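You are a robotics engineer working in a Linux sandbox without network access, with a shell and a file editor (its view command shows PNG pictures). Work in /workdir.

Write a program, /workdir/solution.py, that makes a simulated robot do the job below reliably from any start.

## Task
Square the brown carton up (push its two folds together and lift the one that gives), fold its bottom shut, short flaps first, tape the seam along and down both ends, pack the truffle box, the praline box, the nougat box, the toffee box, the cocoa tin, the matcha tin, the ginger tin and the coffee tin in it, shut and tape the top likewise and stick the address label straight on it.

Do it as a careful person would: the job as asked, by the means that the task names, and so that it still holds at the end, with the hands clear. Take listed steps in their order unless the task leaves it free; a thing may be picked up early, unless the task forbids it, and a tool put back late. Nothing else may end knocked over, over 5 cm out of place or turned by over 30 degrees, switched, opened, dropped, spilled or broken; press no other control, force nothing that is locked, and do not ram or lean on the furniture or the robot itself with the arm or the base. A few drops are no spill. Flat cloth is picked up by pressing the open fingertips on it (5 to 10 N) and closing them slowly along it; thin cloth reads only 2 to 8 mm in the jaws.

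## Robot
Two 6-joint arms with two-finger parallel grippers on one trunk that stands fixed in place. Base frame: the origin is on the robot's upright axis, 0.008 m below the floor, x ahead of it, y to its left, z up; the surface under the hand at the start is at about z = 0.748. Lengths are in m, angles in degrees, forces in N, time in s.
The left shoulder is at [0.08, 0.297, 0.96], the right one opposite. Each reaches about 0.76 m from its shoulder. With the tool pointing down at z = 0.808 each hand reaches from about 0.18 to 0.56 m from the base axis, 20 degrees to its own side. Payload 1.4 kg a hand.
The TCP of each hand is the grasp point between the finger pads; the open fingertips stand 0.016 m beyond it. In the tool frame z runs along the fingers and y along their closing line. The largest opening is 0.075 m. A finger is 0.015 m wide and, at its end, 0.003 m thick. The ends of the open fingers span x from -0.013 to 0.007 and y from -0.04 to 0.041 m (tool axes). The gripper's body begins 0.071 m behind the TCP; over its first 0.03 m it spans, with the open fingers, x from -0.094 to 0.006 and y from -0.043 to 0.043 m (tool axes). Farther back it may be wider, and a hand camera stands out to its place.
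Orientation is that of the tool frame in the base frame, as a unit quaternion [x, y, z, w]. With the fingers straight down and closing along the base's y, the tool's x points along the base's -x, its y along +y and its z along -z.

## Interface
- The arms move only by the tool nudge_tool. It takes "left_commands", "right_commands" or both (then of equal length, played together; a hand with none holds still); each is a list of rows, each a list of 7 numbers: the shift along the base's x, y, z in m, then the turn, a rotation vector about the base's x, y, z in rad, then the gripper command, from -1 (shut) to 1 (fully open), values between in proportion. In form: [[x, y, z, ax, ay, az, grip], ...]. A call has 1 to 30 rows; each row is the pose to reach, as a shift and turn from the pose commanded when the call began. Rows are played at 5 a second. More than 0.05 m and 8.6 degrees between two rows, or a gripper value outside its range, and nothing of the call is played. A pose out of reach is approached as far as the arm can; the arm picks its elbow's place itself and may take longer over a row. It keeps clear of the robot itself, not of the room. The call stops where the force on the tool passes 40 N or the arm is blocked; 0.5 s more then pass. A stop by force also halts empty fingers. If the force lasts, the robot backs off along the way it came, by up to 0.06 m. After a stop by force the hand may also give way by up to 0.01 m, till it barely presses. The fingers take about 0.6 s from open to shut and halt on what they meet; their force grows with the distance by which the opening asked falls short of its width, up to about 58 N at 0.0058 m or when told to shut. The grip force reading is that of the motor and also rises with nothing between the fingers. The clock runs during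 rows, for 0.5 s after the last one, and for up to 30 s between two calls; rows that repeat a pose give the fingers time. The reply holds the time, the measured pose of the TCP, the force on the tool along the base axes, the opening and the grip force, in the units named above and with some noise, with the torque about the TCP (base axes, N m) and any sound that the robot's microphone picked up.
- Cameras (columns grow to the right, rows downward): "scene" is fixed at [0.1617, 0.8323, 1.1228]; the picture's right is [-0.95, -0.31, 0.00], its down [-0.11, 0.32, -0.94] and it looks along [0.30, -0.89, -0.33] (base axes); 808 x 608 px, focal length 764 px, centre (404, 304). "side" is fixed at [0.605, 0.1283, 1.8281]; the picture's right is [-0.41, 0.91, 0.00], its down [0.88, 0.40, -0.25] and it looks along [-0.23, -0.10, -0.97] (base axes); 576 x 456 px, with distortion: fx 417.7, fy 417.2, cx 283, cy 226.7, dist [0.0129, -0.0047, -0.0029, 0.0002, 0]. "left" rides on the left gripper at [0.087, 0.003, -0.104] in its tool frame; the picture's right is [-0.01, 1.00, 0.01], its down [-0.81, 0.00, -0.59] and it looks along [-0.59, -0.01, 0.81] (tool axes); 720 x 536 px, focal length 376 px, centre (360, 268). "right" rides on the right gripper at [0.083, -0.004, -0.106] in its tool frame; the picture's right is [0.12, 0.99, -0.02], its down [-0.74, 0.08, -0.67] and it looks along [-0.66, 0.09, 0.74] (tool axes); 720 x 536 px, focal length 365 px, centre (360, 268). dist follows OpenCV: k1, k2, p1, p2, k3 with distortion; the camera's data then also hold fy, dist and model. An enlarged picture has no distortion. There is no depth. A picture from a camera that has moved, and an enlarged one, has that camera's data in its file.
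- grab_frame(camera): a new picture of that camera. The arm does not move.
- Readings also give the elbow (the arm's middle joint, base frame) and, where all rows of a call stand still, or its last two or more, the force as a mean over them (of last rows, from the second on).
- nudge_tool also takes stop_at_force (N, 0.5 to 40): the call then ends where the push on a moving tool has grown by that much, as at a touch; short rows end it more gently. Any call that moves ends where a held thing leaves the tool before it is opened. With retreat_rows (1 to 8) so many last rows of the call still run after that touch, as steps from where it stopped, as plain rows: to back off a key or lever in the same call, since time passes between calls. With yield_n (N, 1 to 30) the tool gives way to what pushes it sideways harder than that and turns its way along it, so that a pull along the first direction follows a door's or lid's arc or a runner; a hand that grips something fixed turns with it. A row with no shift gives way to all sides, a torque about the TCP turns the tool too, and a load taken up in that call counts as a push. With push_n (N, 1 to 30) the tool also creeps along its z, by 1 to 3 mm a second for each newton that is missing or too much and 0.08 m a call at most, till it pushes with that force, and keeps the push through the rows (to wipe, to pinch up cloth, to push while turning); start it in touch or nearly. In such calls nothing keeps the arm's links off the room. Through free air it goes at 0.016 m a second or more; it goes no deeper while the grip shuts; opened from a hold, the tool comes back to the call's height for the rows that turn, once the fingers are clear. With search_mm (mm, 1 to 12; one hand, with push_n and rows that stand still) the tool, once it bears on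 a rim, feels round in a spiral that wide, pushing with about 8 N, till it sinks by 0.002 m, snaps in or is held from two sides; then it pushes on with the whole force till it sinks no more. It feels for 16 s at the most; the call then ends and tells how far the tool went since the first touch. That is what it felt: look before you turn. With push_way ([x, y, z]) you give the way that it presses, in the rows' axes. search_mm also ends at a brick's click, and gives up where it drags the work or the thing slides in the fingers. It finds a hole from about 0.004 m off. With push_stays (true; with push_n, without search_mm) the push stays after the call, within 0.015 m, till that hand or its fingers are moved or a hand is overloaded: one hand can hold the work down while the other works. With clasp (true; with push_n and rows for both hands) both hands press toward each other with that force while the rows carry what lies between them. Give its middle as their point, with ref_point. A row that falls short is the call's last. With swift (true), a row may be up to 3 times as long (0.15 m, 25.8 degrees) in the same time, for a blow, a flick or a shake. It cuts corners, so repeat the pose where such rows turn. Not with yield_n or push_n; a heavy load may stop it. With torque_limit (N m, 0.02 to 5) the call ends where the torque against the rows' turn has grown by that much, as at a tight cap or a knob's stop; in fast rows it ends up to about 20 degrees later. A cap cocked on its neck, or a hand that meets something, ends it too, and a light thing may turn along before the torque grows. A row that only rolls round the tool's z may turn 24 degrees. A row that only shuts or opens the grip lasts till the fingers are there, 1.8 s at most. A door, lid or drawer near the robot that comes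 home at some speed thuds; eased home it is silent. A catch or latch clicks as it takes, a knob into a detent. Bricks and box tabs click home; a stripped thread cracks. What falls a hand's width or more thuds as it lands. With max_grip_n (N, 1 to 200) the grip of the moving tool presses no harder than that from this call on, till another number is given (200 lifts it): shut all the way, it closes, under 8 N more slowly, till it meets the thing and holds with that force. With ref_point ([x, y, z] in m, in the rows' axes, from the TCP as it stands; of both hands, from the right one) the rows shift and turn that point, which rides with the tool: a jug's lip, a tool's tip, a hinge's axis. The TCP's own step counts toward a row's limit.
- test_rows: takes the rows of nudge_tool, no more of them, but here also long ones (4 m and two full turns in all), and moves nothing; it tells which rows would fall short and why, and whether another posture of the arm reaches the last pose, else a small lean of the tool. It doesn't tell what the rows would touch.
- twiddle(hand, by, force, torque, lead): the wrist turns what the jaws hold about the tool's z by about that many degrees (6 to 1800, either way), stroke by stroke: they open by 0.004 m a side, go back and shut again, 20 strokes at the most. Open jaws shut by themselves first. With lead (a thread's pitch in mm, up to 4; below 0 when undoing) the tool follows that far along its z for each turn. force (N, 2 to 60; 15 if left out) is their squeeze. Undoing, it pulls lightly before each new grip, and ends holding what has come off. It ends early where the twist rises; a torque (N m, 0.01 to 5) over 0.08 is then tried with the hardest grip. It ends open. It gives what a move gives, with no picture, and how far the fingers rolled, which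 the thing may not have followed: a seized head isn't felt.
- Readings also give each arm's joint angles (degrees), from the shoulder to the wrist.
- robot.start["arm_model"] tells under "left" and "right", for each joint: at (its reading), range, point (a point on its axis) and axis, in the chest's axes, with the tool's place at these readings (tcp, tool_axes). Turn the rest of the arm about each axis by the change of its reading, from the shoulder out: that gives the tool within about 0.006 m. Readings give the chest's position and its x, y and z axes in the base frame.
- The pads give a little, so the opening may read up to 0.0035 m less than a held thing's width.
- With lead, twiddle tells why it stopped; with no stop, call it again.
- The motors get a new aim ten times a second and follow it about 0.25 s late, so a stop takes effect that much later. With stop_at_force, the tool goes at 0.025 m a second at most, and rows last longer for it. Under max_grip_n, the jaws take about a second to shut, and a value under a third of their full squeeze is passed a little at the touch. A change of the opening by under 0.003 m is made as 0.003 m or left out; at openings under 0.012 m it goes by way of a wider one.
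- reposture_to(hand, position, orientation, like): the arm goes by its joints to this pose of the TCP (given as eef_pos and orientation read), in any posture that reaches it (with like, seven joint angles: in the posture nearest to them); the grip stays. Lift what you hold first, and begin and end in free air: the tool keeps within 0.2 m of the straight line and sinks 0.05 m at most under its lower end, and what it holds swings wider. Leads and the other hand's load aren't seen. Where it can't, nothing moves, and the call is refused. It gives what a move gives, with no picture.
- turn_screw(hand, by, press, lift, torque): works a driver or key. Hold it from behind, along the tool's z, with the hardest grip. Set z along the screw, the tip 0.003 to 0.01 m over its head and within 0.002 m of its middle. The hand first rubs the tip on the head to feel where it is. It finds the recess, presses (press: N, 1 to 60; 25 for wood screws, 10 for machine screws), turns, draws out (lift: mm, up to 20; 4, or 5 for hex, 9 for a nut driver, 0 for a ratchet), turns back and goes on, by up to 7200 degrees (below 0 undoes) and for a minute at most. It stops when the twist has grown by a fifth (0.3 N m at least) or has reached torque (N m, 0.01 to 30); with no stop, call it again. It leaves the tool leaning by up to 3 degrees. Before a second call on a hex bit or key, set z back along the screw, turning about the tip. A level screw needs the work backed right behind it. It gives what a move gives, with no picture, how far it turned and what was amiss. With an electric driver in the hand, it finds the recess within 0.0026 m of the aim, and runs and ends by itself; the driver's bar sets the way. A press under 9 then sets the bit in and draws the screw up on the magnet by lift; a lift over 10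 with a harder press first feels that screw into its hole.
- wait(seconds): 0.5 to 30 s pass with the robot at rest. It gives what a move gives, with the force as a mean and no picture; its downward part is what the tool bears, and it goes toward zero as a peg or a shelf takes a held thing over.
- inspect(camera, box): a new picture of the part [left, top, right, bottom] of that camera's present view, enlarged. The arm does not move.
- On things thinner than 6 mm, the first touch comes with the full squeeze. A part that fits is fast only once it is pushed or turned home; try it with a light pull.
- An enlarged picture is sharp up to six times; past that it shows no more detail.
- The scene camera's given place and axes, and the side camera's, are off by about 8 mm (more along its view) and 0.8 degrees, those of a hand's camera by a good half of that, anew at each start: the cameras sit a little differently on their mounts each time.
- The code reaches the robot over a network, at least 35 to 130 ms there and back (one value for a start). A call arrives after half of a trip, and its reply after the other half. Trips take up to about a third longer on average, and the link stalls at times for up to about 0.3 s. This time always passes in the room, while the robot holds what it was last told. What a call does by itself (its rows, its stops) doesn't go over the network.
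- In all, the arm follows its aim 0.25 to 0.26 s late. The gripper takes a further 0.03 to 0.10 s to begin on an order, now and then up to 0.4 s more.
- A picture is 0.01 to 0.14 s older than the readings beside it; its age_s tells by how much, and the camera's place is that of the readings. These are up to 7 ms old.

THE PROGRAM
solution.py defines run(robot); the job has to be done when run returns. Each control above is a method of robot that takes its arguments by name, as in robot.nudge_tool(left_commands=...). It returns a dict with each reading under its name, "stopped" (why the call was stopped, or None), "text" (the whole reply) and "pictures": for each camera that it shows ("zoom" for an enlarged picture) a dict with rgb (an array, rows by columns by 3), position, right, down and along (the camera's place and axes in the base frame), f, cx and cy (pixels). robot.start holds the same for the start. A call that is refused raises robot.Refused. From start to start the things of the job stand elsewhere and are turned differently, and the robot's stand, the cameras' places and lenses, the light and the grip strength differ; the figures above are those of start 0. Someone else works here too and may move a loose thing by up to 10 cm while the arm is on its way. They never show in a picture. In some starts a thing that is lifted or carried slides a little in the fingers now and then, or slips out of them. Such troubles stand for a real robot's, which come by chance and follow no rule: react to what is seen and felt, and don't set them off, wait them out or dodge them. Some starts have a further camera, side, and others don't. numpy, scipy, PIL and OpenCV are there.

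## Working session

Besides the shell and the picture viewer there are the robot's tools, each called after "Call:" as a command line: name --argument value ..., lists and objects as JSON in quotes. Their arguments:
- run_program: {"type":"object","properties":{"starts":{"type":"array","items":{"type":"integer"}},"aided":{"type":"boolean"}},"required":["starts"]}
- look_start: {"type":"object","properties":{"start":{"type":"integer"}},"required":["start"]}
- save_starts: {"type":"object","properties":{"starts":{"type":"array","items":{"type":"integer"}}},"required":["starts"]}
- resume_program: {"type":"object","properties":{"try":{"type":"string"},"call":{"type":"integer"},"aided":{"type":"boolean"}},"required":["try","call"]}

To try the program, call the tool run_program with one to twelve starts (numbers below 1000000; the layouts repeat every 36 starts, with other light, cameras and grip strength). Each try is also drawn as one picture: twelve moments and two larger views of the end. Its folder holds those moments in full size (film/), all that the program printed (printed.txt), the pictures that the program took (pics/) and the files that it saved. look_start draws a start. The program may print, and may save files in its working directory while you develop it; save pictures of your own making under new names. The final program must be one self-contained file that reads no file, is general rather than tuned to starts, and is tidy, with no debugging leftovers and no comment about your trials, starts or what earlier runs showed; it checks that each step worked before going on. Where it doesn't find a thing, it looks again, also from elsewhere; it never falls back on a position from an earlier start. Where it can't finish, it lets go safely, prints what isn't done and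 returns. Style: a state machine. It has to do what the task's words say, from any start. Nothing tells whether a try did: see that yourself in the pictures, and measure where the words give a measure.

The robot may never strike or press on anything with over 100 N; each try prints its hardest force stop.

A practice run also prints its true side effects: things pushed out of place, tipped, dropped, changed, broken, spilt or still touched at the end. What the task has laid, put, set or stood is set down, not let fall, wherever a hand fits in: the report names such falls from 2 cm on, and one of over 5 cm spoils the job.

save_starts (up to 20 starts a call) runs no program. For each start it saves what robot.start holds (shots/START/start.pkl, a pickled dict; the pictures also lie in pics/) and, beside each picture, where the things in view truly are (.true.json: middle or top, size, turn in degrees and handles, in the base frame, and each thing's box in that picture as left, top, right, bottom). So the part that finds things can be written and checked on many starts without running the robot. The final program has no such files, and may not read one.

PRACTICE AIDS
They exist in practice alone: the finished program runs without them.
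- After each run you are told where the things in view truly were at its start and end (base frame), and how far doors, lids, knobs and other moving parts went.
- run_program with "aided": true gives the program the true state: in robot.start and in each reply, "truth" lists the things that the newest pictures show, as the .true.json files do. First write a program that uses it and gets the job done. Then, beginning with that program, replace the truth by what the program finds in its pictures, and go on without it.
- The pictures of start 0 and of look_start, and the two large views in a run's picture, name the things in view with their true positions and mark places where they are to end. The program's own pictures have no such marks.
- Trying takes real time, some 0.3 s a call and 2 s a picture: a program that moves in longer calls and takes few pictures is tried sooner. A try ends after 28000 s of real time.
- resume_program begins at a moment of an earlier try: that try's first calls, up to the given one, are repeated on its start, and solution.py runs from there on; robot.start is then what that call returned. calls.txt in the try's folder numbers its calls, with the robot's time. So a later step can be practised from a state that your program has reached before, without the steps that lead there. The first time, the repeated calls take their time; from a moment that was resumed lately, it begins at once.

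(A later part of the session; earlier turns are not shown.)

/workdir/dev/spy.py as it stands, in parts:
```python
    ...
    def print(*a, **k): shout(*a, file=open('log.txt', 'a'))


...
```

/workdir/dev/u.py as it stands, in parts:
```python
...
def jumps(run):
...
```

```bash
cd /workdir && sed -n 104,118p dev/u.py | cut -c1-250; dev/q <<'E'
from u import *
for s in (36,37,39,40,41,42,45,47,50,51):
    print('==',s); jumps('102_%d'%s)
E
```

```text
def jumps(run):
    job=state(run); T=truths(run); last={}
    W={int(l.split()[0][1:]):l.split()[2] for l in open('/workdir/runs/%s_start%s/trace.txt'%tuple(run.split('_')))}
    for n in sorted(T):
        t,a=T[n]
        for k,v in t.items():
            if not k.endswith(('box','tin','gun','label')) or v['n']!=n: continue
            c=job.G@vec(*v['centre']); H=[arm.chain.pose(x[0]) for arm,x in zip(job.arms,a)]; i=int(norm(H[1].p-c)<norm(H[0].p-c)); d=norm(H[i].p-c)
            up=v['foot_top_z'][0]+job.G.p[2]-job.table.z>.02; rel=H[i].inv()@c
            if k in last:
                n0,c0,d0,up0,rel0=last[k]
                if not up and not up0 and norm(c-c0)>.012: print(run,n0,n,W.get(n),k,'moved',mm(c-c0),'hand at %.0f->%.0f'%(d0*1e3,d*1e3))
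                if up and up0 and max(d,d0)<(.09 if 'gun' in k else .025) and norm(rel-rel0)>.005 and 'label' not in k: print(run,n0,n,W.get(n),k,'slid',mm(rel-rel0))
            last[k]=(n,c,d,up,rel)
def bends(run,side):
== 36
102_36 65 66 put_down.travel toffee box slid (7,-2,-1)
102_36 74 76 turn_gun.nudge_gun red tape gun moved (22,-4,0) hand at 80->32
102_36 85 86 put_down.travel red tape gun slid (5,4,-1)
102_36 398 399 put_down.travel nougat box slid (-4,-6,2)
102_36 475 476 None toffee box slid (-2,7,1)
102_36 492 493 stow.shove toffee box moved (30,-17,0) hand at 42->33
102_36 505 506 enter.travel praline box slid (-4,5,2)
102_36 521 522 stow.shove praline box moved (-32,19,1) hand at 48->35
102_36 535 536 enter.travel truffle box slid (-6,-4,3)
102_36 552 553 stow.shove truffle box moved (33,-18,0) hand at 43->36
102_36 582 583 enter.travel nougat box slid (-6,-4,3)
102_36 598 599 stow.shove nougat box moved (-31,18,-1) hand at 49->35
102_36 611 612 enter.travel cocoa tin slid (-5,2,2)
102_36 635 636 enter.travel ginger tin slid (-5,-0,3)
102_36 663 664 None coffee tin slid (1,-7,-2)
102_36 676 677 stow.release coffee tin slid (1,2,5)
102_36 721 722 stand.carry_toward truffle box moved (45,-133,0) hand at 170->172
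102_36 721 722 stand.carry_toward praline box moved (-7,-255,0) hand at 203->204
102_36 721 722 stand.carry_toward nougat box moved (46,-253,0) hand at 173->173
102_36 721 722 stand.carry_toward toffee box moved (-10,-136,0) hand at 202->205
102_36 721 722 stand.carry_toward cocoa tin moved (-8,-193,0) hand at 194->196
102_36 721 722 stand.carry_toward ginger tin moved (47,-192,0) hand at 161->162
102_36 755 756 fold.bend truffle box moved (10,-7,0) hand at 161->117
102_36 755 756 fold.bend cocoa tin moved (10,-7,-1) hand at 177->128
102_36 842 843 set_right.slide truffle box moved (-13,7,0) hand at 135->132
102_36 842 843 set_right.slide praline box moved (-14,10,0) hand at 128->128
102_36 842 843 set_right.slide nougat box moved (-15,9,0) hand at 128->130
102_36 842 843 set_right.slide toffee box moved (-12,8,0) hand at 131->132
102_36 842 843 set_right.slide cocoa tin moved (-13,9,0) hand at 118->118
102_36 842 843 set_right.slide ginger tin moved (-14,9,0) hand at 117->117
102_36 1213 1214 put_down.travel red tape gun slid (-3,-4,-2)
== 37
102_37 64 65 put_down.travel red tape gun slid (-0,1,5)
102_37 261 262 None red tape gun slid (1,0,-6)
102_37 305 306 None red tape gun slid (1,-5,-2)
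102_37 329 330 put_down.travel toffee box slid (-5,4,2)
102_37 361 362 shift_good.drag_good cocoa tin moved (-36,5,-3) hand at 32->62
102_37 451 452 stow.shove praline box moved (31,-18,0) hand at 43->34
102_37 480 481 stow.shove toffee box moved (-27,16,0) hand at 48->35
102_37 511 512 stow.shove truffle box moved (35,-21,1) hand at 41->34
102_37 542 543 stow.shove nougat box moved (-31,20,-1) hand at 47->34
102_37 617 618 stow.release coffee tin slid (0,3,7)
102_37 661 662 stand.carry_toward truffle box moved (63,-91,0) hand at 172->174
102_37 661 662 stand.carry_toward praline box moved (4,-97,0) hand at 203->206
102_37 661 662 stand.carry_toward nougat box moved (80,-224,0) hand at 172->174
102_37 661 662 stand.carry_toward toffee box moved (21,-230,0) hand at 202->205
102_37 661 662 stand.carry_toward cocoa tin moved (13,-164,0) hand at 194->197
102_37 661 662 stand.carry_toward ginger tin moved (72,-155,0) hand at 162->163
102_37 794 795 roll_tape.travel red tape gun moved (33,114,10) hand at 50->49
102_37 802 805 roll_tape.float_roller red tape gun moved (-17,20,-4) hand at 49->48
102_37 839 840 None red tape gun slid (-4,-6,-1)
102_37 912 913 put_down.travel red tape gun slid (1,-3,-5)
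102_37 916 917 put_down.lower red tape gun moved (-3,1,-12) hand at 61->62
== 39
102_39 77 78 put_down.travel red tape gun slid (-8,-0,6)
102_39 129 130 pinch.jaws toffee box moved (3,12,0) hand at 365->376
102_39 286 287 None red tape gun slid (-10,5,0)
102_39 332 333 None red tape gun slid (6,-6,2)
102_39 352 353 put_down.travel truffle box slid (-2,-6,-0)
102_39 432 433 stow.shove praline box moved (31,-19,-1) hand at 41->33
102_39 462 463 stow.shove nougat box moved (-23,12,-1) hand at 49->36
102_39 474 475 None truffle box slid (-4,-2,-3)
102_39 491 492 stow.shove truffle box moved (29,-18,0) hand at 44->32
102_39 517 518 enter.travel toffee box slid (-3,-3,-4)
102_39 533 534 stow.shove toffee box moved (-30,20,0) hand at 49->37
102_39 545 546 enter.travel coffee tin slid (-7,0,-1)
102_39 569 570 enter.travel matcha tin slid (-4,-2,-3)
102_39 605 606 stow.release cocoa tin slid (0,1,6)
102_39 630 631 stow.release ginger tin slid (-1,2,10)
102_39 647 648 stand.carry_toward truffle box moved (89,-80,0) hand at 169->173
102_39 647 648 stand.carry_toward praline box moved (29,-87,0) hand at 201->205
102_39 647 648 stand.carry_toward nougat box moved (44,-219,0) hand at 199->201
102_39 647 648 stand.carry_toward toffee box moved (104,-216,0) hand at 169->169
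102_39 647 648 stand.carry_toward matcha tin moved (98,-145,0) hand at 159->161
102_39 647 648 stand.carry_toward coffee tin moved (39,-153,0) hand at 190->194
102_39 666 667 fold.bend truffle box moved (13,-5,0) hand at 161->111
102_39 666 667 fold.bend praline box moved (13,-6,0) hand at 180->127
102_39 666 667 fold.bend nougat box moved (14,-6,0) hand at 185->133
102_39 666 667 fold.bend toffee box moved (14,-6,0) hand at 168->119
102_39 666 667 fold.bend matcha tin moved (14,-6,0) hand at 154->100
102_39 666 667 fold.bend coffee tin moved (14,-7,0) hand at 172->116
102_39 852 853 label.slide truffle box moved (12,41,0) hand at 136->134
102_39 852 853 label.slide praline box moved (45,56,0) hand at 133->127
102_39 852 853 label.slide nougat box moved (13,130,0) hand at 131->129
102_39 852 853 label.slide toffee box moved (-20,117,0) hand at 125->123
102_39 852 853 label.slide matcha tin moved (-5,78,0) hand at 116->115
102_39 852 853 label.slide coffee tin moved (28,92,0) hand at 120->116
102_39 911 912 put_down.travel red tape gun slid (5,-1,-2)
== 40
102_40 85 86 put_down.lower toffee box moved (-5,-2,-13) hand at 5->6
102_40 170 171 pinch.jaws coffee tin moved (18,11,0) hand at 342->361
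== 41
102_41 277 278 None red tape gun slid (9,3,-6)
102_41 318 319 None red tape gun slid (8,-13,8)
102_41 321 322 put_down.lower red tape gun moved (7,-4,-24) hand at 62->60
102_41 453 454 stow.shove nougat box moved (30,-18,0) hand at 43->34
102_41 484 485 stow.shove praline box moved (-32,19,0) hand at 51->37
102_41 528 529 stow.shove truffle box moved (31,-19,-1) hand at 42->35
102_41 541 542 None toffee box slid (1,-6,2)
102_41 559 560 stow.shove toffee box moved (-31,17,-1) hand at 51->38
102_41 631 632 stow.release matcha tin slid (0,2,5)
102_41 675 676 stand.carry_toward truffle box moved (86,-100,0) hand at 169->169
102_41 675 676 stand.carry_toward praline box moved (43,-240,0) hand at 199->201
102_41 675 676 stand.carry_toward nougat box moved (26,-106,0) hand at 201->202
102_41 675 676 stand.carry_toward toffee box moved (102,-234,0) hand at 169->170
102_41 675 676 stand.carry_toward ginger tin moved (35,-167,0) hand at 191->193
102_41 675 676 stand.carry_toward coffee tin moved (94,-168,0) hand at 158->159
102_41 695 696 fold.bend truffle box moved (13,-2,0) hand at 161->118
102_41 695 696 fold.bend praline box moved (14,-4,0) hand at 185->138
102_41 695 696 fold.bend nougat box moved (12,-2,0) hand at 179->132
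102_41 695 696 fold.bend toffee box moved (15,-4,0) hand at 169->125
102_41 695 696 fold.bend ginger tin moved (13,-3,0) hand at 173->122
102_41 695 696 fold.bend coffee tin moved (14,-2,0) hand at 154->107
102_41 717 718 fold.bend toffee box moved (-4,12,0) hand at 182->149
102_41 793 794 fold_long.bend truffle box moved (16,16,0) hand at 130->109
102_41 793 794 fold_long.bend praline box moved (13,25,0) hand at 137->114
102_41 793 794 fold_long.bend nougat box moved (19,19,0) hand at 124->102
102_41 793 794 fold_long.bend toffee box moved (11,23,0) hand at 142->120
102_41 793 794 fold_long.bend ginger tin moved (16,22,0) hand at 117->92
102_41 793 794 fold_long.bend coffee tin moved (13,20,0) hand at 123->99
102_41 1162 1163 put_down.travel red tape gun slid (-0,-5,-1)
== 42
102_42 257 258 None red tape gun slid (0,-0,-6)
102_42 299 300 None red tape gun slid (-2,-7,3)
102_42 300 301 put_down.travel red tape gun slid (3,2,5)
102_42 337 338 put_down.travel toffee box slid (-4,-4,2)
102_42 344 345 grasp.travel nougat box moved (26,68,0) hand at 136->282
102_42 352 353 put_down.travel cocoa tin slid (-4,-3,4)
102_42 548 549 put_down.lower cocoa tin slid (2,-0,-7)
102_42 567 568 put_down.travel red tape gun slid (3,-1,-5)
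== 45
102_45 53 54 put_down.travel matcha tin slid (-14,-3,2)
102_45 62 64 turn_gun.nudge_gun red tape gun moved (56,-21,0) hand at 82->32
102_45 72 73 put_down.travel red tape gun slid (-1,-2,6)
102_45 113 114 see_carton.travel ginger tin moved (5,29,0) hand at 88->279
102_45 122 123 pinch.jaws cocoa tin moved (16,15,0) hand at 345->373
102_45 122 123 pinch.jaws coffee tin moved (-13,21,0) hand at 248->281
102_45 275 276 None red tape gun slid (-0,-4,-8)
102_45 317 318 None red tape gun slid (1,-6,5)
102_45 318 319 put_down.travel red tape gun slid (3,5,8)
102_45 421 422 None praline box slid (1,9,-3)
102_45 438 439 stow.shove praline box moved (31,-20,0) hand at 40->33
102_45 451 452 enter.travel nougat box slid (-3,7,0)
102_45 467 468 stow.shove nougat box moved (-30,16,0) hand at 49->35
102_45 479 480 enter.travel toffee box slid (-6,-2,1)
102_45 495 496 stow.shove toffee box moved (30,-18,0) hand at 43->32
102_45 507 508 None truffle box slid (-10,-14,-3)
102_45 525 526 stow.shove truffle box moved (-32,20,-1) hand at 48->37
102_45 538 539 enter.travel matcha tin slid (-5,1,-1)
102_45 561 562 enter.travel cocoa tin slid (-7,-6,1)
102_45 602 603 None coffee tin slid (-1,-9,-3)
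102_45 645 646 enter.travel ginger tin slid (-11,-4,-5)
102_45 656 657 stow.release ginger tin slid (-0,-2,6)
102_45 672 673 stand.carry_toward truffle box moved (113,-201,0) hand at 175->179
102_45 672 673 stand.carry_toward praline box moved (41,-74,0) hand at 204->210
102_45 672 673 stand.carry_toward nougat box moved (56,-208,0) hand at 205->210
102_45 672 673 stand.carry_toward toffee box moved (101,-66,0) hand at 172->177
102_45 672 673 stand.carry_toward cocoa tin moved (107,-131,0) hand at 164->168
102_45 672 673 stand.carry_toward matcha tin moved (47,-141,0) hand at 196->203
102_45 847 848 roll_tape.travel red tape gun moved (10,32,9) hand at 52->52
102_45 854 857 roll_tape.float_roller red tape gun moved (-8,28,-4) hand at 52->53
102_45 890 891 None red tape gun slid (1,-5,4)
102_45 891 892 put_down.travel red tape gun slid (1,5,8)
102_45 914 915 label.slide truffle box moved (-114,140,0) hand at 131->129
102_45 914 915 label.slide praline box moved (-45,41,0) hand at 135->131
102_45 914 915 label.slide nougat box moved (-66,150,0) hand at 127->125
102_45 914 915 label.slide toffee box moved (-92,30,0) hand at 134->135
102_45 914 915 label.slide cocoa tin moved (-103,83,0) hand at 119->120
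102_45 914 915 label.slide matcha tin moved (-56,96,0) hand at 118->115
102_45 970 971 put_down.travel red tape gun slid (1,1,-6)
102_45 973 974 put_down.lower red tape gun moved (-5,3,-11) hand at 68->69
== 47
102_47 93 94 pinch.jaws cocoa tin moved (0,20,0) hand at 354->372
102_47 239 240 None red tape gun slid (2,4,-5)
102_47 282 283 None red tape gun slid (2,-9,-1)
102_47 318 319 put_down.travel toffee box slid (-2,4,2)
102_47 345 346 put_down.travel matcha tin slid (-5,-3,1)
102_47 349 350 put_down.lower matcha tin moved (-7,-2,-13) hand at 10->10
102_47 419 420 stow.shove nougat box moved (34,-19,0) hand at 43->34
102_47 448 449 stow.shove toffee box moved (-30,18,0) hand at 48->35
102_47 484 485 stow.release praline box moved (1,1,-12) hand at 16->25
102_47 489 490 stow.shove praline box moved (29,-18,0) hand at 45->34
102_47 496 497 grasp.travel truffle box moved (16,-16,0) hand at 87->75
102_47 497 498 grasp.settle truffle box moved (48,-47,0) hand at 75->110
102_47 549 550 stow.shove truffle box moved (-32,20,0) hand at 48->35
102_47 621 622 stow.release ginger tin slid (1,1,8)
102_47 663 664 stow.release cocoa tin slid (-0,-1,9)
102_47 680 681 stand.carry_toward truffle box moved (84,-233,0) hand at 170->172
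102_47 680 681 stand.carry_toward praline box moved (69,-99,0) hand at 168->171
102_47 680 681 stand.carry_toward nougat box moved (9,-107,0) hand at 200->204
102_47 680 681 stand.carry_toward toffee box moved (25,-240,0) hand at 200->204
102_47 680 681 stand.carry_toward matcha tin moved (78,-164,0) hand at 158->161
102_47 680 681 stand.carry_toward coffee tin moved (19,-171,0) hand at 191->196
102_47 699 700 fold.bend truffle box moved (14,-3,0) hand at 175->140
102_47 699 700 fold.bend praline box moved (13,-3,0) hand at 154->115
102_47 699 700 fold.bend nougat box moved (12,-3,0) hand at 174->134
102_47 699 700 fold.bend toffee box moved (14,-4,0) hand at 193->155
102_47 699 700 fold.bend matcha tin moved (14,-3,0) hand at 155->115
102_47 699 700 fold.bend coffee tin moved (13,-3,0) hand at 174->133
102_47 820 821 set_right.slide truffle box moved (-17,6,0) hand at 128->128
102_47 820 821 set_right.slide praline box moved (-17,6,0) hand at 133->133
102_47 820 821 set_right.slide nougat box moved (-16,6,0) hand at 132->138
102_47 820 821 set_right.slide toffee box moved (-16,6,0) hand at 129->129
102_47 820 821 set_right.slide matcha tin moved (-17,6,0) hand at 116->117
102_47 820 821 set_right.slide coffee tin moved (-16,6,0) hand at 118->121
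== 50
102_50 52 53 put_down.travel coffee tin slid (10,3,-3)
102_50 66 67 put_down.travel ginger tin slid (6,-5,-18)
102_50 77 78 put_down.travel red tape gun slid (-1,1,5)
102_50 106 107 put_down.travel cocoa tin slid (8,-5,-4)
102_50 307 308 None red tape gun slid (-0,4,-3)
102_50 347 348 None red tape gun slid (1,-7,-1)
102_50 348 349 put_down.travel red tape gun slid (3,-1,6)
102_50 369 370 put_down.travel toffee box slid (16,1,-9)
102_50 373 374 put_down.lower toffee box moved (-5,-1,-12) hand at 13->14
102_50 382 383 put_down.travel nougat box slid (7,-15,-14)
102_50 455 456 enter.travel truffle box slid (-8,0,3)
102_50 470 471 stow.shove truffle box moved (31,-18,0) hand at 39->31
102_50 483 484 None nougat box slid (-7,10,1)
102_50 499 500 stow.shove nougat box moved (-27,14,0) hand at 52->37
102_50 512 513 enter.travel toffee box slid (-3,-7,0)
102_50 527 528 stow.shove toffee box moved (30,-17,1) hand at 39->30
102_50 539 540 enter.travel praline box slid (2,-8,-2)
102_50 555 556 stow.shove praline box moved (-30,18,0) hand at 53->39
102_50 594 595 enter.travel ginger tin slid (-6,-7,5)
102_50 617 618 None coffee tin slid (-6,-6,5)
102_50 652 653 stow.release matcha tin slid (1,2,5)
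102_50 669 670 stand.carry_toward truffle box moved (21,-105,0) hand at 202->207
102_50 669 670 stand.carry_toward praline box moved (97,-230,0) hand at 171->173
102_50 669 670 stand.carry_toward nougat box moved (37,-237,0) hand at 202->205
102_50 669 670 stand.carry_toward toffee box moved (83,-99,0) hand at 170->174
102_50 669 670 stand.carry_toward ginger tin moved (91,-164,0) hand at 160->162
102_50 663 683 fold.bend cocoa tin moved (30,-173,0) hand at 234->225
102_50 688 689 fold.bend praline box moved (14,-6,0) hand at 162->123
102_50 688 689 fold.bend nougat box moved (14,-6,0) hand at 180->139
102_50 688 689 fold.bend toffee box moved (13,-4,0) hand at 166->128
102_50 688 689 fold.bend cocoa tin moved (12,-6,0) hand at 175->132
102_50 688 689 fold.bend ginger tin moved (13,-5,0) hand at 153->112
102_50 846 848 lift.back_off red tape gun moved (-7,-11,0) hand at 52->72
102_50 869 870 roll_tape.travel red tape gun moved (59,148,22) hand at 50->49
102_50 876 879 roll_tape.float_roller red tape gun moved (-11,27,-4) hand at 48->48
102_50 912 913 None red tape gun slid (-1,-5,0)
102_50 913 914 put_down.travel red tape gun slid (2,-1,6)
102_50 936 937 label.slide truffle box moved (-92,142,0) hand at 127->124
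102_50 936 937 label.slide praline box moved (-91,141,0) hand at 131->130
102_50 936 937 label.slide nougat box moved (-92,141,0) hand at 127->129
102_50 936 937 label.slide ginger tin moved (-92,142,0) hand at 121->121
102_50 948 949 label.slide truffle box moved (14,-7,0) hand at 121->122
102_50 948 949 label.slide praline box moved (-10,7,0) hand at 130->130
102_50 948 949 label.slide nougat box moved (-2,14,0) hand at 132->133
102_50 1006 1007 put_down.travel red tape gun slid (2,-1,-7)
== 51
102_51 50 51 put_down.travel nougat box slid (7,-3,2)
102_51 64 65 put_down.travel red tape gun slid (-3,-4,4)
102_51 283 284 None red tape gun slid (-4,-1,-4)
102_51 326 327 None red tape gun slid (1,2,7)
102_51 349 350 put_down.travel praline box slid (7,-7,-5)
102_51 377 378 shift_good.drag_good truffle box moved (-17,5,0) hand at 31->56
102_51 460 461 shift_good.drag_good matcha tin moved (-40,4,-3) hand at 25->46
102_51 468 469 shift_good.drag_good matcha tin moved (-33,4,-3) hand at 30->61
102_51 539 540 enter.travel praline box slid (-8,3,-2)
102_51 586 587 put_down.travel toffee box slid (5,-4,-0)
102_51 611 612 pack.shove praline box moved (25,-18,-1) hand at 48->36
102_51 624 625 enter.travel toffee box slid (-7,4,1)
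102_51 640 641 stow.shove toffee box moved (-30,17,0) hand at 53->38
102_51 654 655 enter.travel nougat box slid (-7,-11,-2)
102_51 670 671 stow.shove nougat box moved (30,-18,0) hand at 42->32
102_51 695 696 None truffle box slid (-7,-10,-2)
102_51 712 713 stow.shove truffle box moved (-31,19,0) hand at 52->39
102_51 725 726 enter.travel ginger tin slid (-11,5,2)
102_51 748 749 enter.travel coffee tin slid (-9,-8,1)
102_51 775 776 None matcha tin slid (1,-9,-3)
102_51 802 803 enter.travel cocoa tin slid (6,-1,-2)
102_51 830 831 stand.carry_toward truffle box moved (53,-233,0) hand at 169->171
102_51 830 831 stand.carry_toward praline box moved (-20,-109,0) hand at 198->202
102_51 830 831 stand.carry_toward nougat box moved (39,-100,0) hand at 167->171
102_51 830 831 stand.carry_toward toffee box moved (-6,-239,0) hand at 200->204
102_51 830 831 stand.carry_toward ginger tin moved (-18,-176,0) hand at 194->197
102_51 830 831 stand.carry_toward coffee tin moved (51,-165,0) hand at 155->159
102_51 853 854 fold.bend truffle box moved (15,-5,0) hand at 176->142
102_51 853 854 fold.bend praline box moved (17,-5,0) hand at 170->129
102_51 853 854 fold.bend nougat box moved (16,-5,0) hand at 151->111
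102_51 853 854 fold.bend toffee box moved (16,-4,0) hand at 192->156
102_51 853 854 fold.bend ginger tin moved (16,-4,-1) hand at 174->134
102_51 853 854 fold.bend coffee tin moved (16,-4,0) hand at 152->113
102_51 967 968 None red tape gun slid (-5,0,-4)
102_51 1081 1082 put_down.travel red tape gun slid (4,2,-5)
```

```bash
cd /workdir && cat src/3_see.py
```

```text
# ---------------------------------------------------------------- pictures

def chroma(rgb):
    logs = np.log(rgb + 6)
    return np.stack([logs[..., 0] - logs[..., 1], logs[..., 2] - logs[..., 1]], -1)


def sample(image, pixels):
    rows = pixels.reshape(len(pixels), -1, 2).astype(np.float32)
    return cv2.remap(image, rows, None, cv2.INTER_LINEAR, borderMode=cv2.BORDER_REPLICATE).reshape(pixels.shape[:-1] + image.shape[2:])


class Colour:
    """Ranges of hue (degrees), of strength (0 to 1) and of lightness (the table's is 1)."""

    def __init__(self, hue=None, strength=(-1, 2), light=(-1, 9)):
        self.hue, self.strength, self.light = hue, strength, light

    def likeness(self, rgb):
        """1 for this colour, -1 for another, 0 where it is too dark to tell."""
        hue, strength, light = np.moveaxis(cv2.cvtColor(rgb.reshape(len(rgb), -1, 3), cv2.COLOR_RGB2HSV).reshape(rgb.shape), -1, 0)
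        alike = np.minimum(np.minimum(strength - self.strength[0], self.strength[1] - strength) / .06,
                           np.minimum(light - self.light[0], self.light[1] - light) / .06)
        if self.hue is None:
            return np.clip(alike, -1, 1)
        alike = np.minimum(alike, ((self.hue[1] - self.hue[0]) / 2 - np.abs(wrap(hue - sum(self.hue) / 2))) / 4)
        return np.clip(alike, -1, 1) * np.clip((light - .15) / .15, np.where(alike > 0, .4, 0), 1).astype(np.float32)


BROWN, RED, AMBER = Colour((20, 52), (.22, 2)), Colour((-8, 16), (.55, 2)), Colour((24, 44), (.58, 2))
NAVY, DARK = Colour((195, 235), (.12, 2), (-1, .8)), Colour(light=(-1, .55))
WHITE, CREAM = Colour(None, (-1, .15), (1.1, 9)), Colour(None, (-1, .3), (1.1, 9))


class View:
    """A picture, balanced on the grey table, and its camera (x right, y down, z along)."""
    COARSE = 6

    def __init__(self, data, arms, arm=None):
        rgb, self.f, self.centre = np.asarray(data['rgb'], np.uint8), data['f'], vec(data['cx'], data['cy']) - .5
        if data.get('dist') is not None:
            K, plain = (np.array([[self.f, 0, self.centre[0]], [0, fy, self.centre[1]], [0, 0, 1]]) for fy in (data['fy'], self.f))
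            rgb = cv2.undistort(rgb, K, np.array(data['dist']), None, plain)
        self.rgb, self.size = cv2.GaussianBlur(rgb, (0, 0), .7), vec(*rgb.shape[1::-1])
        self.given = self.pose = Pose(data['position'], frame(data['along'], vec(*data['right'])))
        self.arm, self.doubt = arm, np.repeat([.0015, .004], 3)
        if arm:
            self.read_q, self.mount = arm.read_q, arm.read_pose.inv() @ self.given
            self.pose = arm.camera(self.read_q, self.mount)
        self.gain, self.covered = self.balance(), self.cover(arms)

    def balance(self):
        few = self.rgb[::self.COARSE, ::self.COARSE].reshape(-1, 3).astype(np.float32)
        few = few[(few.max(1) < 250) & (few.max(1) > .5 * np.percentile(few.max(1), 85))]
        tints, grey, white = chroma(few), np.zeros(2), 170
        for width in (.25, .12, .06, .04):
            near = np.linalg.norm(tints - grey, axis=1) < width
            if near.sum() > 150:
                grey, white = np.median(tints[near], 0), np.median(few[near, 1])
        return (np.exp([-grey[0], 0, -grey[1]]) / white).astype(np.float32)

    def lattice(self):
        return np.stack(np.meshgrid(*(np.arange(0, n, self.COARSE) for n in self.size)), -1)

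    def cover(self, arms):
        """A coarse picture of how far along each ray an arm is met."""
        rays = self.rays(self.lattice()).astype(np.float32)
        rays /= np.linalg.norm(rays, axis=2, keepdims=True)
        covered = np.full(rays.shape[:2], 9, np.float32)
        for arm in arms:
            centres, radii = arm.chain.balls(arm.q, arm.hand())
            for centre, radius in zip(centres[0] - self.pose.p, radii + (.002 if arm is self.arm else .006)):
                far = norm(centre)
                if centre @ self.pose.R[:, 2] > .04 and far > radius:
                    np.minimum(covered, far, covered, where=rays @ centre.astype(np.float32) > math.sqrt(far ** 2 - radius ** 2))
        return covered

    def project(self, points, pose=None):
        pose = pose or self.pose
        q = (points - pose.p) @ pose.R
        return q[..., :2] / np.maximum(q[..., 2:], .002) * self.f + self.centre

    def rays(self, pixels, pose=None):
        flat_rays = (pixels - self.centre) / self.f
        return np.concatenate([flat_rays, np.ones_like(flat_rays[..., :1])], -1) @ (pose or self.pose).R.T

    def shows(self, points, pixels):
        """Which points lie in the picture with no arm before them."""
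        inside = ((pixels >= 3) & (pixels <= self.size - 4)).all(-1)
        column, row = np.moveaxis(np.rint(np.where(inside[..., None], pixels, 0) / self.COARSE - .1).astype(int), -1, 0)
        return inside & (self.covered[row, column] > np.linalg.norm(points - self.pose.p, axis=-1))

    def colours(self, pixels):
        return sample(self.rgb, pixels) * self.gain


# ---------------------------------------------------------------- seeking things on the table

CELL = .005
CELLS = np.moveaxis(np.mgrid[20:220, -180:160, :1][..., 0], 0, -1) * CELL


def votes(views, colour, height):
    """A map of the table: how much the pictures agree on this colour at this height."""
    points, total, count = CELLS + Z * height, 0, .5
    for view in views:
        pixels = view.project(points)
        seen = view.shows(points, pixels)
        total, count = total + colour.likeness(view.colours(pixels)) * seen, count + seen
    return (total / count).astype(np.float32)


def seek(probes, yaws, allowed=True):
    """The place, turn and score at which probes (a map, points, a weight) add up to most."""
    best = (None, 0, -np.inf)
    for yaw in yaws:
        score = 0
        for table, points, weight in probes:
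            cells = np.rint(np.asarray(points)[:, :2] @ rot(Z, yaw)[:2, :2].T / CELL).astype(int)
            n = np.abs(cells).max()
            kernel = np.zeros((2 * n + 1, 2 * n + 1), np.float32)
            np.add.at(kernel, tuple(cells.T + n), weight / len(cells))
            score = score + cv2.filter2D(table, -1, kernel, borderType=cv2.BORDER_CONSTANT)
        score = np.where(allowed, score, -9)
        cell = np.unravel_index(score.argmax(), score.shape)
        if score[cell] > best[2]:
            best = (CELLS[cell], yaw, float(score[cell]))
    return best


def oblong(x0, x1, y0, y1):
    return np.array([(x0, y0), (x1, y0), (x1, y1), (x0, y1)])


def disc(x, y, radius, n=20):
    return np.array([(x + radius * cos(a), y + radius * sin(a)) for a in np.arange(n) * 360 / n])


def line(a, b):
    return np.linspace(a, b, int(math.dist(a, b) / CELL) + 1, endpoint=False)


def border(outline):
    """Points along an outline."""
    return np.vstack([line(a, b) for a, b in zip(outline, np.roll(outline, -1, 0))])


def filled(outline):
    """Points all over a convex outline."""
    middle = outline.mean(0)
    return np.vstack([border(middle + (outline - middle) * s) for s in (.2, .4, .6, .8, 1)])


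# ---------------------------------------------------------------- fitting shapes to pictures

class Solid:
    """A prism: a convex outline (anticlockwise in the pose's xy) between two heights. A fluted one has a cut edge on top."""

    def __init__(self, pose, outline, low, high, colour=None, fluted=False):
        self.n, self.colour, self.fluted = len(outline), colour, fluted
        corners = np.empty((2, self.n, 3))
        corners[..., :2], corners[0, :, 2], corners[1, :, 2] = outline, low, high
        self.corners, self.up = pose @ corners.reshape(-1, 3), pose.R[:, 2]

    @cached_property
    def faces(self):
        """Outward normals and offsets of the sides, then of the bottom and the top."""
        low = self.corners[:self.n]
        normals = np.cross(np.roll(low, -1, 0) - low, self.up)
        normals = np.vstack([normals / np.linalg.norm(normals, axis=1)[:, None], -self.up, self.up])
        return normals, (normals * np.vstack([low, low[0], self.corners[self.n]])).sum(1)

    def rim(self, eye):
        """Pairs of corners between a face that the eye sees and one that it doesn't."""
        normals, offsets = self.faces
        seen, n = normals @ eye > offsets, self.n
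        pairs = [(i, i + n) for i in range(n) if seen[i] != seen[i - 1]]
        return pairs + [(i + k * n, (i + 1) % n + k * n) for k in (0, 1) for i in range(n) if seen[i] != seen[n + k]]

    def met(self, eye, rays):
        """How far along each ray it is met (infinite for a miss)."""
        normals, offsets = self.faces
        slope = rays @ normals.T
        t = (offsets - normals @ eye) / np.where(np.abs(slope) < 1e-9, 1e-9, slope)
        enter, leave = np.where(slope < 0, t, 0).max(-1), np.where(slope < 0, np.inf, t).min(-1)
        return np.where(enter < leave, enter, np.inf)


class Marks:
    """Points on the outlines and cut edges of solids, as far as a camera sees them."""

    def __init__(self, solids, view, pose, step):
        self.solids, self.view = solids, view
        corners, first, lines = np.vstack([s.corners for s in solids]), 0, []
        for k, solid in enumerate(solids):
            if solid.colour:
                lines += [(first + i, first + i, first + j, first + j, k, 0) for i, j in solid.rim(pose.p)]
            if solid.fluted and unit(pose.p - solid.corners[4]) @ solid.up > .2:
                lines.append((first + 4, first + 5, first + 6, first + 7, k, 1))
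            first += len(solid.corners)
        lines = np.array(lines, int).reshape(-1, 6)
        p, q = corners[lines[:, :2]].mean(1), corners[lines[:, 2:4]].mean(1)
        length = np.linalg.norm(q - p, axis=1)
        counts = np.clip(length * view.f / np.linalg.norm((p + q) / 2 - pose.p, axis=1) / step + .5, 0, 40).astype(int)
        line = np.repeat(np.arange(len(lines)), counts)
        share = (np.arange(len(line)) - (np.cumsum(counts) - counts)[line] + .5) / counts[line]
        self.ends, self.weights = lines[line, :4], np.column_stack([1 - share, 1 - share, share, share]) / 2
        points, owners, fluted = self.points(corners), lines[line, 4], lines[line, 5] > 0
        pixels, depth = view.project(points, pose), (points - pose.p) @ pose.R[:, 2]
        along = view.project(points + ((q - p) / length[:, None])[line] * .001, pose) - pixels
        normals = along[:, ::-1] * (1, -1) / (np.linalg.norm(along, axis=1)[:, None] + 1e-9)
        inward = view.project(np.array([s.corners.mean(0) for s in solids])[owners] * .02 + points * .98, pose)
        normals *= np.where(((pixels - inward) * normals).sum(1) < 0, -1, 1)[:, None]
        keep, rays = view.shows(points, pixels), view.rays(np.stack([pixels, pixels + normals * 1.2]), pose)
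        for solid in solids:
            straight, beside = solid.met(pose.p, rays)
            alike = np.array([s.colour is solid.colour for s in solids])[owners]
            keep &= (straight > depth - .003) & (np.isinf(beside) | ~alike | fluted)
        self.ends, self.weights, self.pixels, self.normals, self.owners, self.fluted, self.depth = (
            k[keep] for k in (self.ends, self.weights, pixels, normals, owners, fluted, depth))

    def points(self, corners):
        return (corners[self.ends] * self.weights[..., None]).sum(1)

    def offsets(self, reach):
        """How far along each normal the picture has that edge, and how plainly (0 to 1)."""
        view, fluted, span = self.view, self.fluted, int(np.clip(reach / 2, 3, 8))
        steps = np.arange(-reach - span - 1, reach + span + 2)
        lines = self.pixels[:, None] + self.normals[:, None] * steps[:, None]
        rgb, response = view.colours(lines), np.zeros(lines.shape[:2], np.float32)
        kernel = np.sign(np.arange(span, -span - 1, -1.))[None] / (2 * span)
        for colour in {self.solids[k].colour for k in set(self.owners[~fluted])}:
            mine = np.array([s.colour is colour for s in self.solids])[self.owners] & ~fluted
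            response[mine] = cv2.filter2D(colour.likeness(rgb[mine]), -1, kernel) * 2 - .7
        if fluted.any():
            across = self.normals[fluted, None, None, ::-1] * (1, -1) * view.f / self.depth[fluted, None, None, None]
            band = view.colours(lines[fluted][:, :, None] + across * np.linspace(-.006, .006, 13)[:, None])
            light = band.max(-1)
            ripple = np.abs(np.diff(light, axis=2)).mean(2) / (light.mean(2) + .1) * (BROWN.likeness(band.mean(2)) > -.2)
            response[fluted] = np.tanh(cv2.GaussianBlur(ripple, (0, 1), 1.5) * 6) * 1.3 - .3
        i = (response - .3 * (steps / reach) ** 2 - 9 * (np.abs(steps) > reach)).argmax(1)
        rows, near = np.arange(len(i))[:, None], np.clip(i[:, None] + np.arange(-2, 3), 1, len(steps) - 2)
        slope = np.linalg.norm(np.diff(rgb, axis=1), axis=2)
        peak = np.where(fluted[:, None], response[rows, near], (slope[:, 1:] + slope[:, :-1])[rows, near - 1])
        peak = (peak - peak.min(1)[:, None]) ** 2 + 1e-9
        return (steps[near] * peak).sum(1) / peak.sum(1), np.clip(response[rows[:, 0], i] * 1.5, 0, 1)


class Fit:
    """Adjusts a shape's numbers, and each camera within its doubt, until the shape's edges lie on the pictures'."""

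    def __init__(self, shape, guess, doubt, views, reaches=(28, 18, 12, 8, 5, 4, 3), step=9, cameras=None):
        n, cameras = len(guess), cameras or (lambda x: [view.pose for view in views])
        start, doubt = np.r_[guess, np.zeros(6 * len(views))], np.concatenate([doubt] + [v.doubt for v in views])
        x = start.copy()
        for reach in reaches:
            solids, poses = shape(x[:n]), cameras(x[:n])
            corners = np.vstack([s.corners for s in solids])
            varied = [(np.vstack([s.corners for s in shape(y)]), cameras(y)) for y in x[:n] + np.diag(doubt[:n]) * .01]
            J, miss, trust, self.found = [np.zeros((0, len(x)))], [[]], [[]], []
            for k, view in enumerate(views):
                own = slice(n + 6 * k, n + 6 * k + 6)
                slip = twist(x[own])
                marks = Marks(solids, view, poses[k] @ slip, step)
                if not len(marks.pixels):
                    continue
                offset, plain = marks.offsets(reach)
                points, rows = marks.points(corners), np.zeros((len(offset), len(x)))
                shifted = [view.project(marks.points(c), p[k] @ slip) for c, p in varied]
                shifted += [view.project(points, poses[k] @ twist(y)) for y in x[own] + np.diag(view.doubt) * .01]
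                rows[:, np.r_[:n, own]] = (((np.array(shifted) - marks.pixels) * marks.normals).sum(2) * 100).T
                J, miss, trust = J + [rows], miss + [offset], trust + [plain]
                self.found.append((marks, offset, plain))
            J, miss, trust = np.vstack(J), np.concatenate(miss), np.concatenate(trust)
            change = np.zeros(len(x))
            for width in reach * np.array([1, .6, .4, .3, .25, .25]):
                weighed = J.T * (trust / (1 + ((miss - J @ change) / width) ** 2) ** 2 / (1 + width) ** 2 / 3)
                change = np.linalg.solve(weighed @ J + np.eye(len(x)), weighed @ miss + (start - x) / doubt)
            x += change * doubt
        agree = trust * (np.abs(miss - J @ change) < 1.5)
        self.x, self.count, self.share = x[:n], float(agree.sum()), float(agree.sum() / max(len(agree), 1))
        self.solids = shape(self.x)
        self.cameras = {view: pose @ twist(slip) for view, pose, slip in zip(views, cameras(self.x), x[n:].reshape(-1, 6))}

    def overlap(self, colour):
        """1 if the shape has this colour all over and nothing right beside it has, else less by the share that differs."""
        wrong, area = 0, 0
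        for view, pose in self.cameras.items():
            pixels = view.lattice()[::2, ::2]
            rays = view.rays(pixels, pose)
            far = np.min([solid.met(pose.p, rays) for solid in self.solids], 0) * np.linalg.norm(rays, axis=2)
            seen, inside, alike = view.covered[::2, ::2] > np.minimum(far, 2), np.isfinite(far), colour.likeness(view.colours(pixels))
            beside = (cv2.dilate(inside.astype(np.uint8), np.ones((7, 7))) > 0) & ~inside
            wrong, area = wrong + (seen & (inside & (alike < -.5) | beside & (alike > .6))).sum(), area + (seen & inside).sum()
        return (area - wrong) / (area + 5)
```

```bash
cd /workdir && head -22 src/1_core.py; cat src/5_carton.py | sed -n 1,85p; sed -n 150,200p dev/spy.py
```

```text
import math
import re
from collections import Counter
from contextlib import suppress
from functools import cache, cached_property
from itertools import product, takewhile

import numpy as np
import cv2
from scipy.spatial.transform import Rotation

X, Y, Z = np.eye(3)


# ---------------------------------------------------------------- geometry

def vec(*a):
    return np.array(a, float)


def norm(v):
    return float(np.linalg.norm(v))


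# ---------------------------------------------------------------- the carton

LONG, SHORT, WALL, FLAP, BOARD, SLOT = .23, .16, .101, .08, .0035, .0043
ENDS, SIDES = ('right', 'left'), ('front', 'back')


class Carton:
    """The carton. Its frame lies amid the hinges of the open end, z out of that end, x toward the right wall."""

    def __init__(self, pose=Pose(), corner=90, closed=False, folds=None):
        self.pose, self.corner, self.closed = pose, corner, closed
        self.folds = dict.fromkeys(ENDS + SIDES, 0) | (folds or {})
        self.depth = WALL + (BOARD if closed else FLAP)

    def changed(self, pose=None, corner=None, **folds):
        return Carton(pose or self.pose, corner or self.corner, self.closed, self.folds | folds)

    def placed(self, foot, yaw, lying=False):
        """On the table with the middle of its walls over a point: open end up, or lying on its front wall."""
        if not lying:
            return self.changed(flat(foot + Z * self.depth, yaw))
        R = rot(Z, yaw) @ rot(X, 90)
        return self.changed(Pose(foot + Z * (BOARD + SHORT / 2 * sin(self.corner)) + R[:, 2] * WALL / 2, R))

    def facing(self, yaw):
        """The same standing carton, with its walls named so that its frame is turned about this far."""
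        if abs(wrap(self.pose.yaw - yaw)) < 90:
            return self
        return self.changed(self.pose @ flat((0, 0, 0), 180), **dict(zip(ENDS[::-1] + SIDES[::-1], self.folds.values())))

    @property
    def lying(self):
        return self.pose.R[2, 2] < .7

    @property
    def middle(self):
        return self.pose @ vec(0, 0, -WALL / 2)

    @property
    def foot(self):
        return vec(*self.middle[:2], self.points()[:, 2].min())

    def points(self):
        """Points all over the room that it takes."""
        u, v, w = np.mgrid[-.5:.5:8j, -.5:.5:6j, -self.depth:FLAP * cos(min(self.folds.values())):8j].reshape(3, -1)
        return self.pose @ np.column_stack([u * (LONG + 2 * BOARD) + v * SHORT * cos(self.corner),
                                            v * (SHORT * sin(self.corner) + 2 * BOARD), w])

    def hinge(self, side):
        """Frame on the middle of a flap's hinge, x out of the wall, and half the hinge's length."""
        across, sign = heading(self.corner), 1 if side in ('right', 'back') else -1
        if side in SIDES:
            return self.pose @ flat(sign * across * SHORT / 2, sign * 90), LONG / 2
        return self.pose @ flat(vec(sign * LONG / 2, 0, -BOARD), self.corner - sign * 90), SHORT / 2

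    def flap(self, side, fold):
        """Frame on the middle of the hinge: z toward the flap's free edge, x out of its outer face."""
        return self.hinge(side)[0] @ Pose(R=rot(Y, -fold))

    def blocks(self, without=()):
        blocks = []
        for side, fold in self.folds.items():
            hinge, half = self.hinge(side)
            blocks.append(Block(hinge @ Pose((BOARD / 2, 0, -self.depth / 2)), (BOARD / 2, half, self.depth / 2)))
            if side not in without:
                blocks.append(Block(self.flap(side, fold) @ Pose((BOARD / 2, 0, FLAP / 2)), (BOARD / 2, half, FLAP / 2)))
        return blocks

    def halo(self):
        """The room that it may take if it has been pushed a little."""
        base = flat(self.foot, self.pose.yaw)
        return Block(base, np.abs(base.inv() @ self.points()).max(0) + (.025, .025, 0))

    def solids(self):
        solids = []
        for side, fold in self.folds.items():
            hinge, half = self.hinge(side)
            height, sheet = WALL - 2 * BOARD * (side in ENDS), oblong(0, BOARD, SLOT - half, half - SLOT)
            far = hinge @ Pose((0, 0, -height), rot(X, 180) @ rot(Y, -90 * self.closed))
            solids += [Solid(hinge, oblong(0, BOARD, -half, half), -height, 0, BROWN),
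                       Solid(hinge @ Pose(R=rot(Y, -fold)), sheet, 0, FLAP, BROWN, fold < 75),
                       Solid(far, sheet, 0, FLAP, BROWN, not self.closed)]
        return solids
        print('= %s -> %s #%d %.0fs cpu%.0f' % (was, s.state, s.n, s.t, time.process_time() - s.cpu), flush=True)
        if UNTIL(s): s.state = None

    def keep(s):
        robot, s.robot = s.robot, None
        open('s%d.pkl' % s.n, 'wb').write(dumps(s)); s.robot = robot
        open('index.txt', 'a').write('%d %.2f %.4f %.4f\n' % (s.n, s.t, *s.left.read_pose.p[:2]))


def resumed(robot):
    r = robot.start
    for path in sorted(glob.glob('/workdir/runs/*/index.txt'), reverse=True):
        for l in open(path):
            n, t, x, y = map(float, l.split())
            if abs(t - r["time"]) < 25 and abs(x - r["left_eef_pos"][0]) + abs(y - r["left_eef_pos"][1]) < .03 and n in np.atleast_1d(RESUME):
                job = load(os.path.dirname(path) + '/s%d.pkl' % n); job.robot, job.cpu = robot, time.process_time(); job.note(r); job.heard = []
                for a in job.arms:
                    was = a.read_pose; a.read(r)
                    if norm(was.p - a.read_pose.p) > .003: a.restart(); a.adrift = True
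                print('resumed', path[14:-10], n)
                return job
    raise Exception('no state %s %s' % (r['time'], r['left_eef_pos']))


def run(robot):
    job = resumed(robot) if robot.start['time'] > 1 else Spy(robot)
    HOOK(job)
    try: job.run()
    except Exception as e:
        print(traceback.format_exc()); shout('CRASH', repr(e))
    shout('done', job.done, dict(job.failures), job.n)


def HOOK(job): pass
def UNTIL(job): return False
RESUME = 0
```

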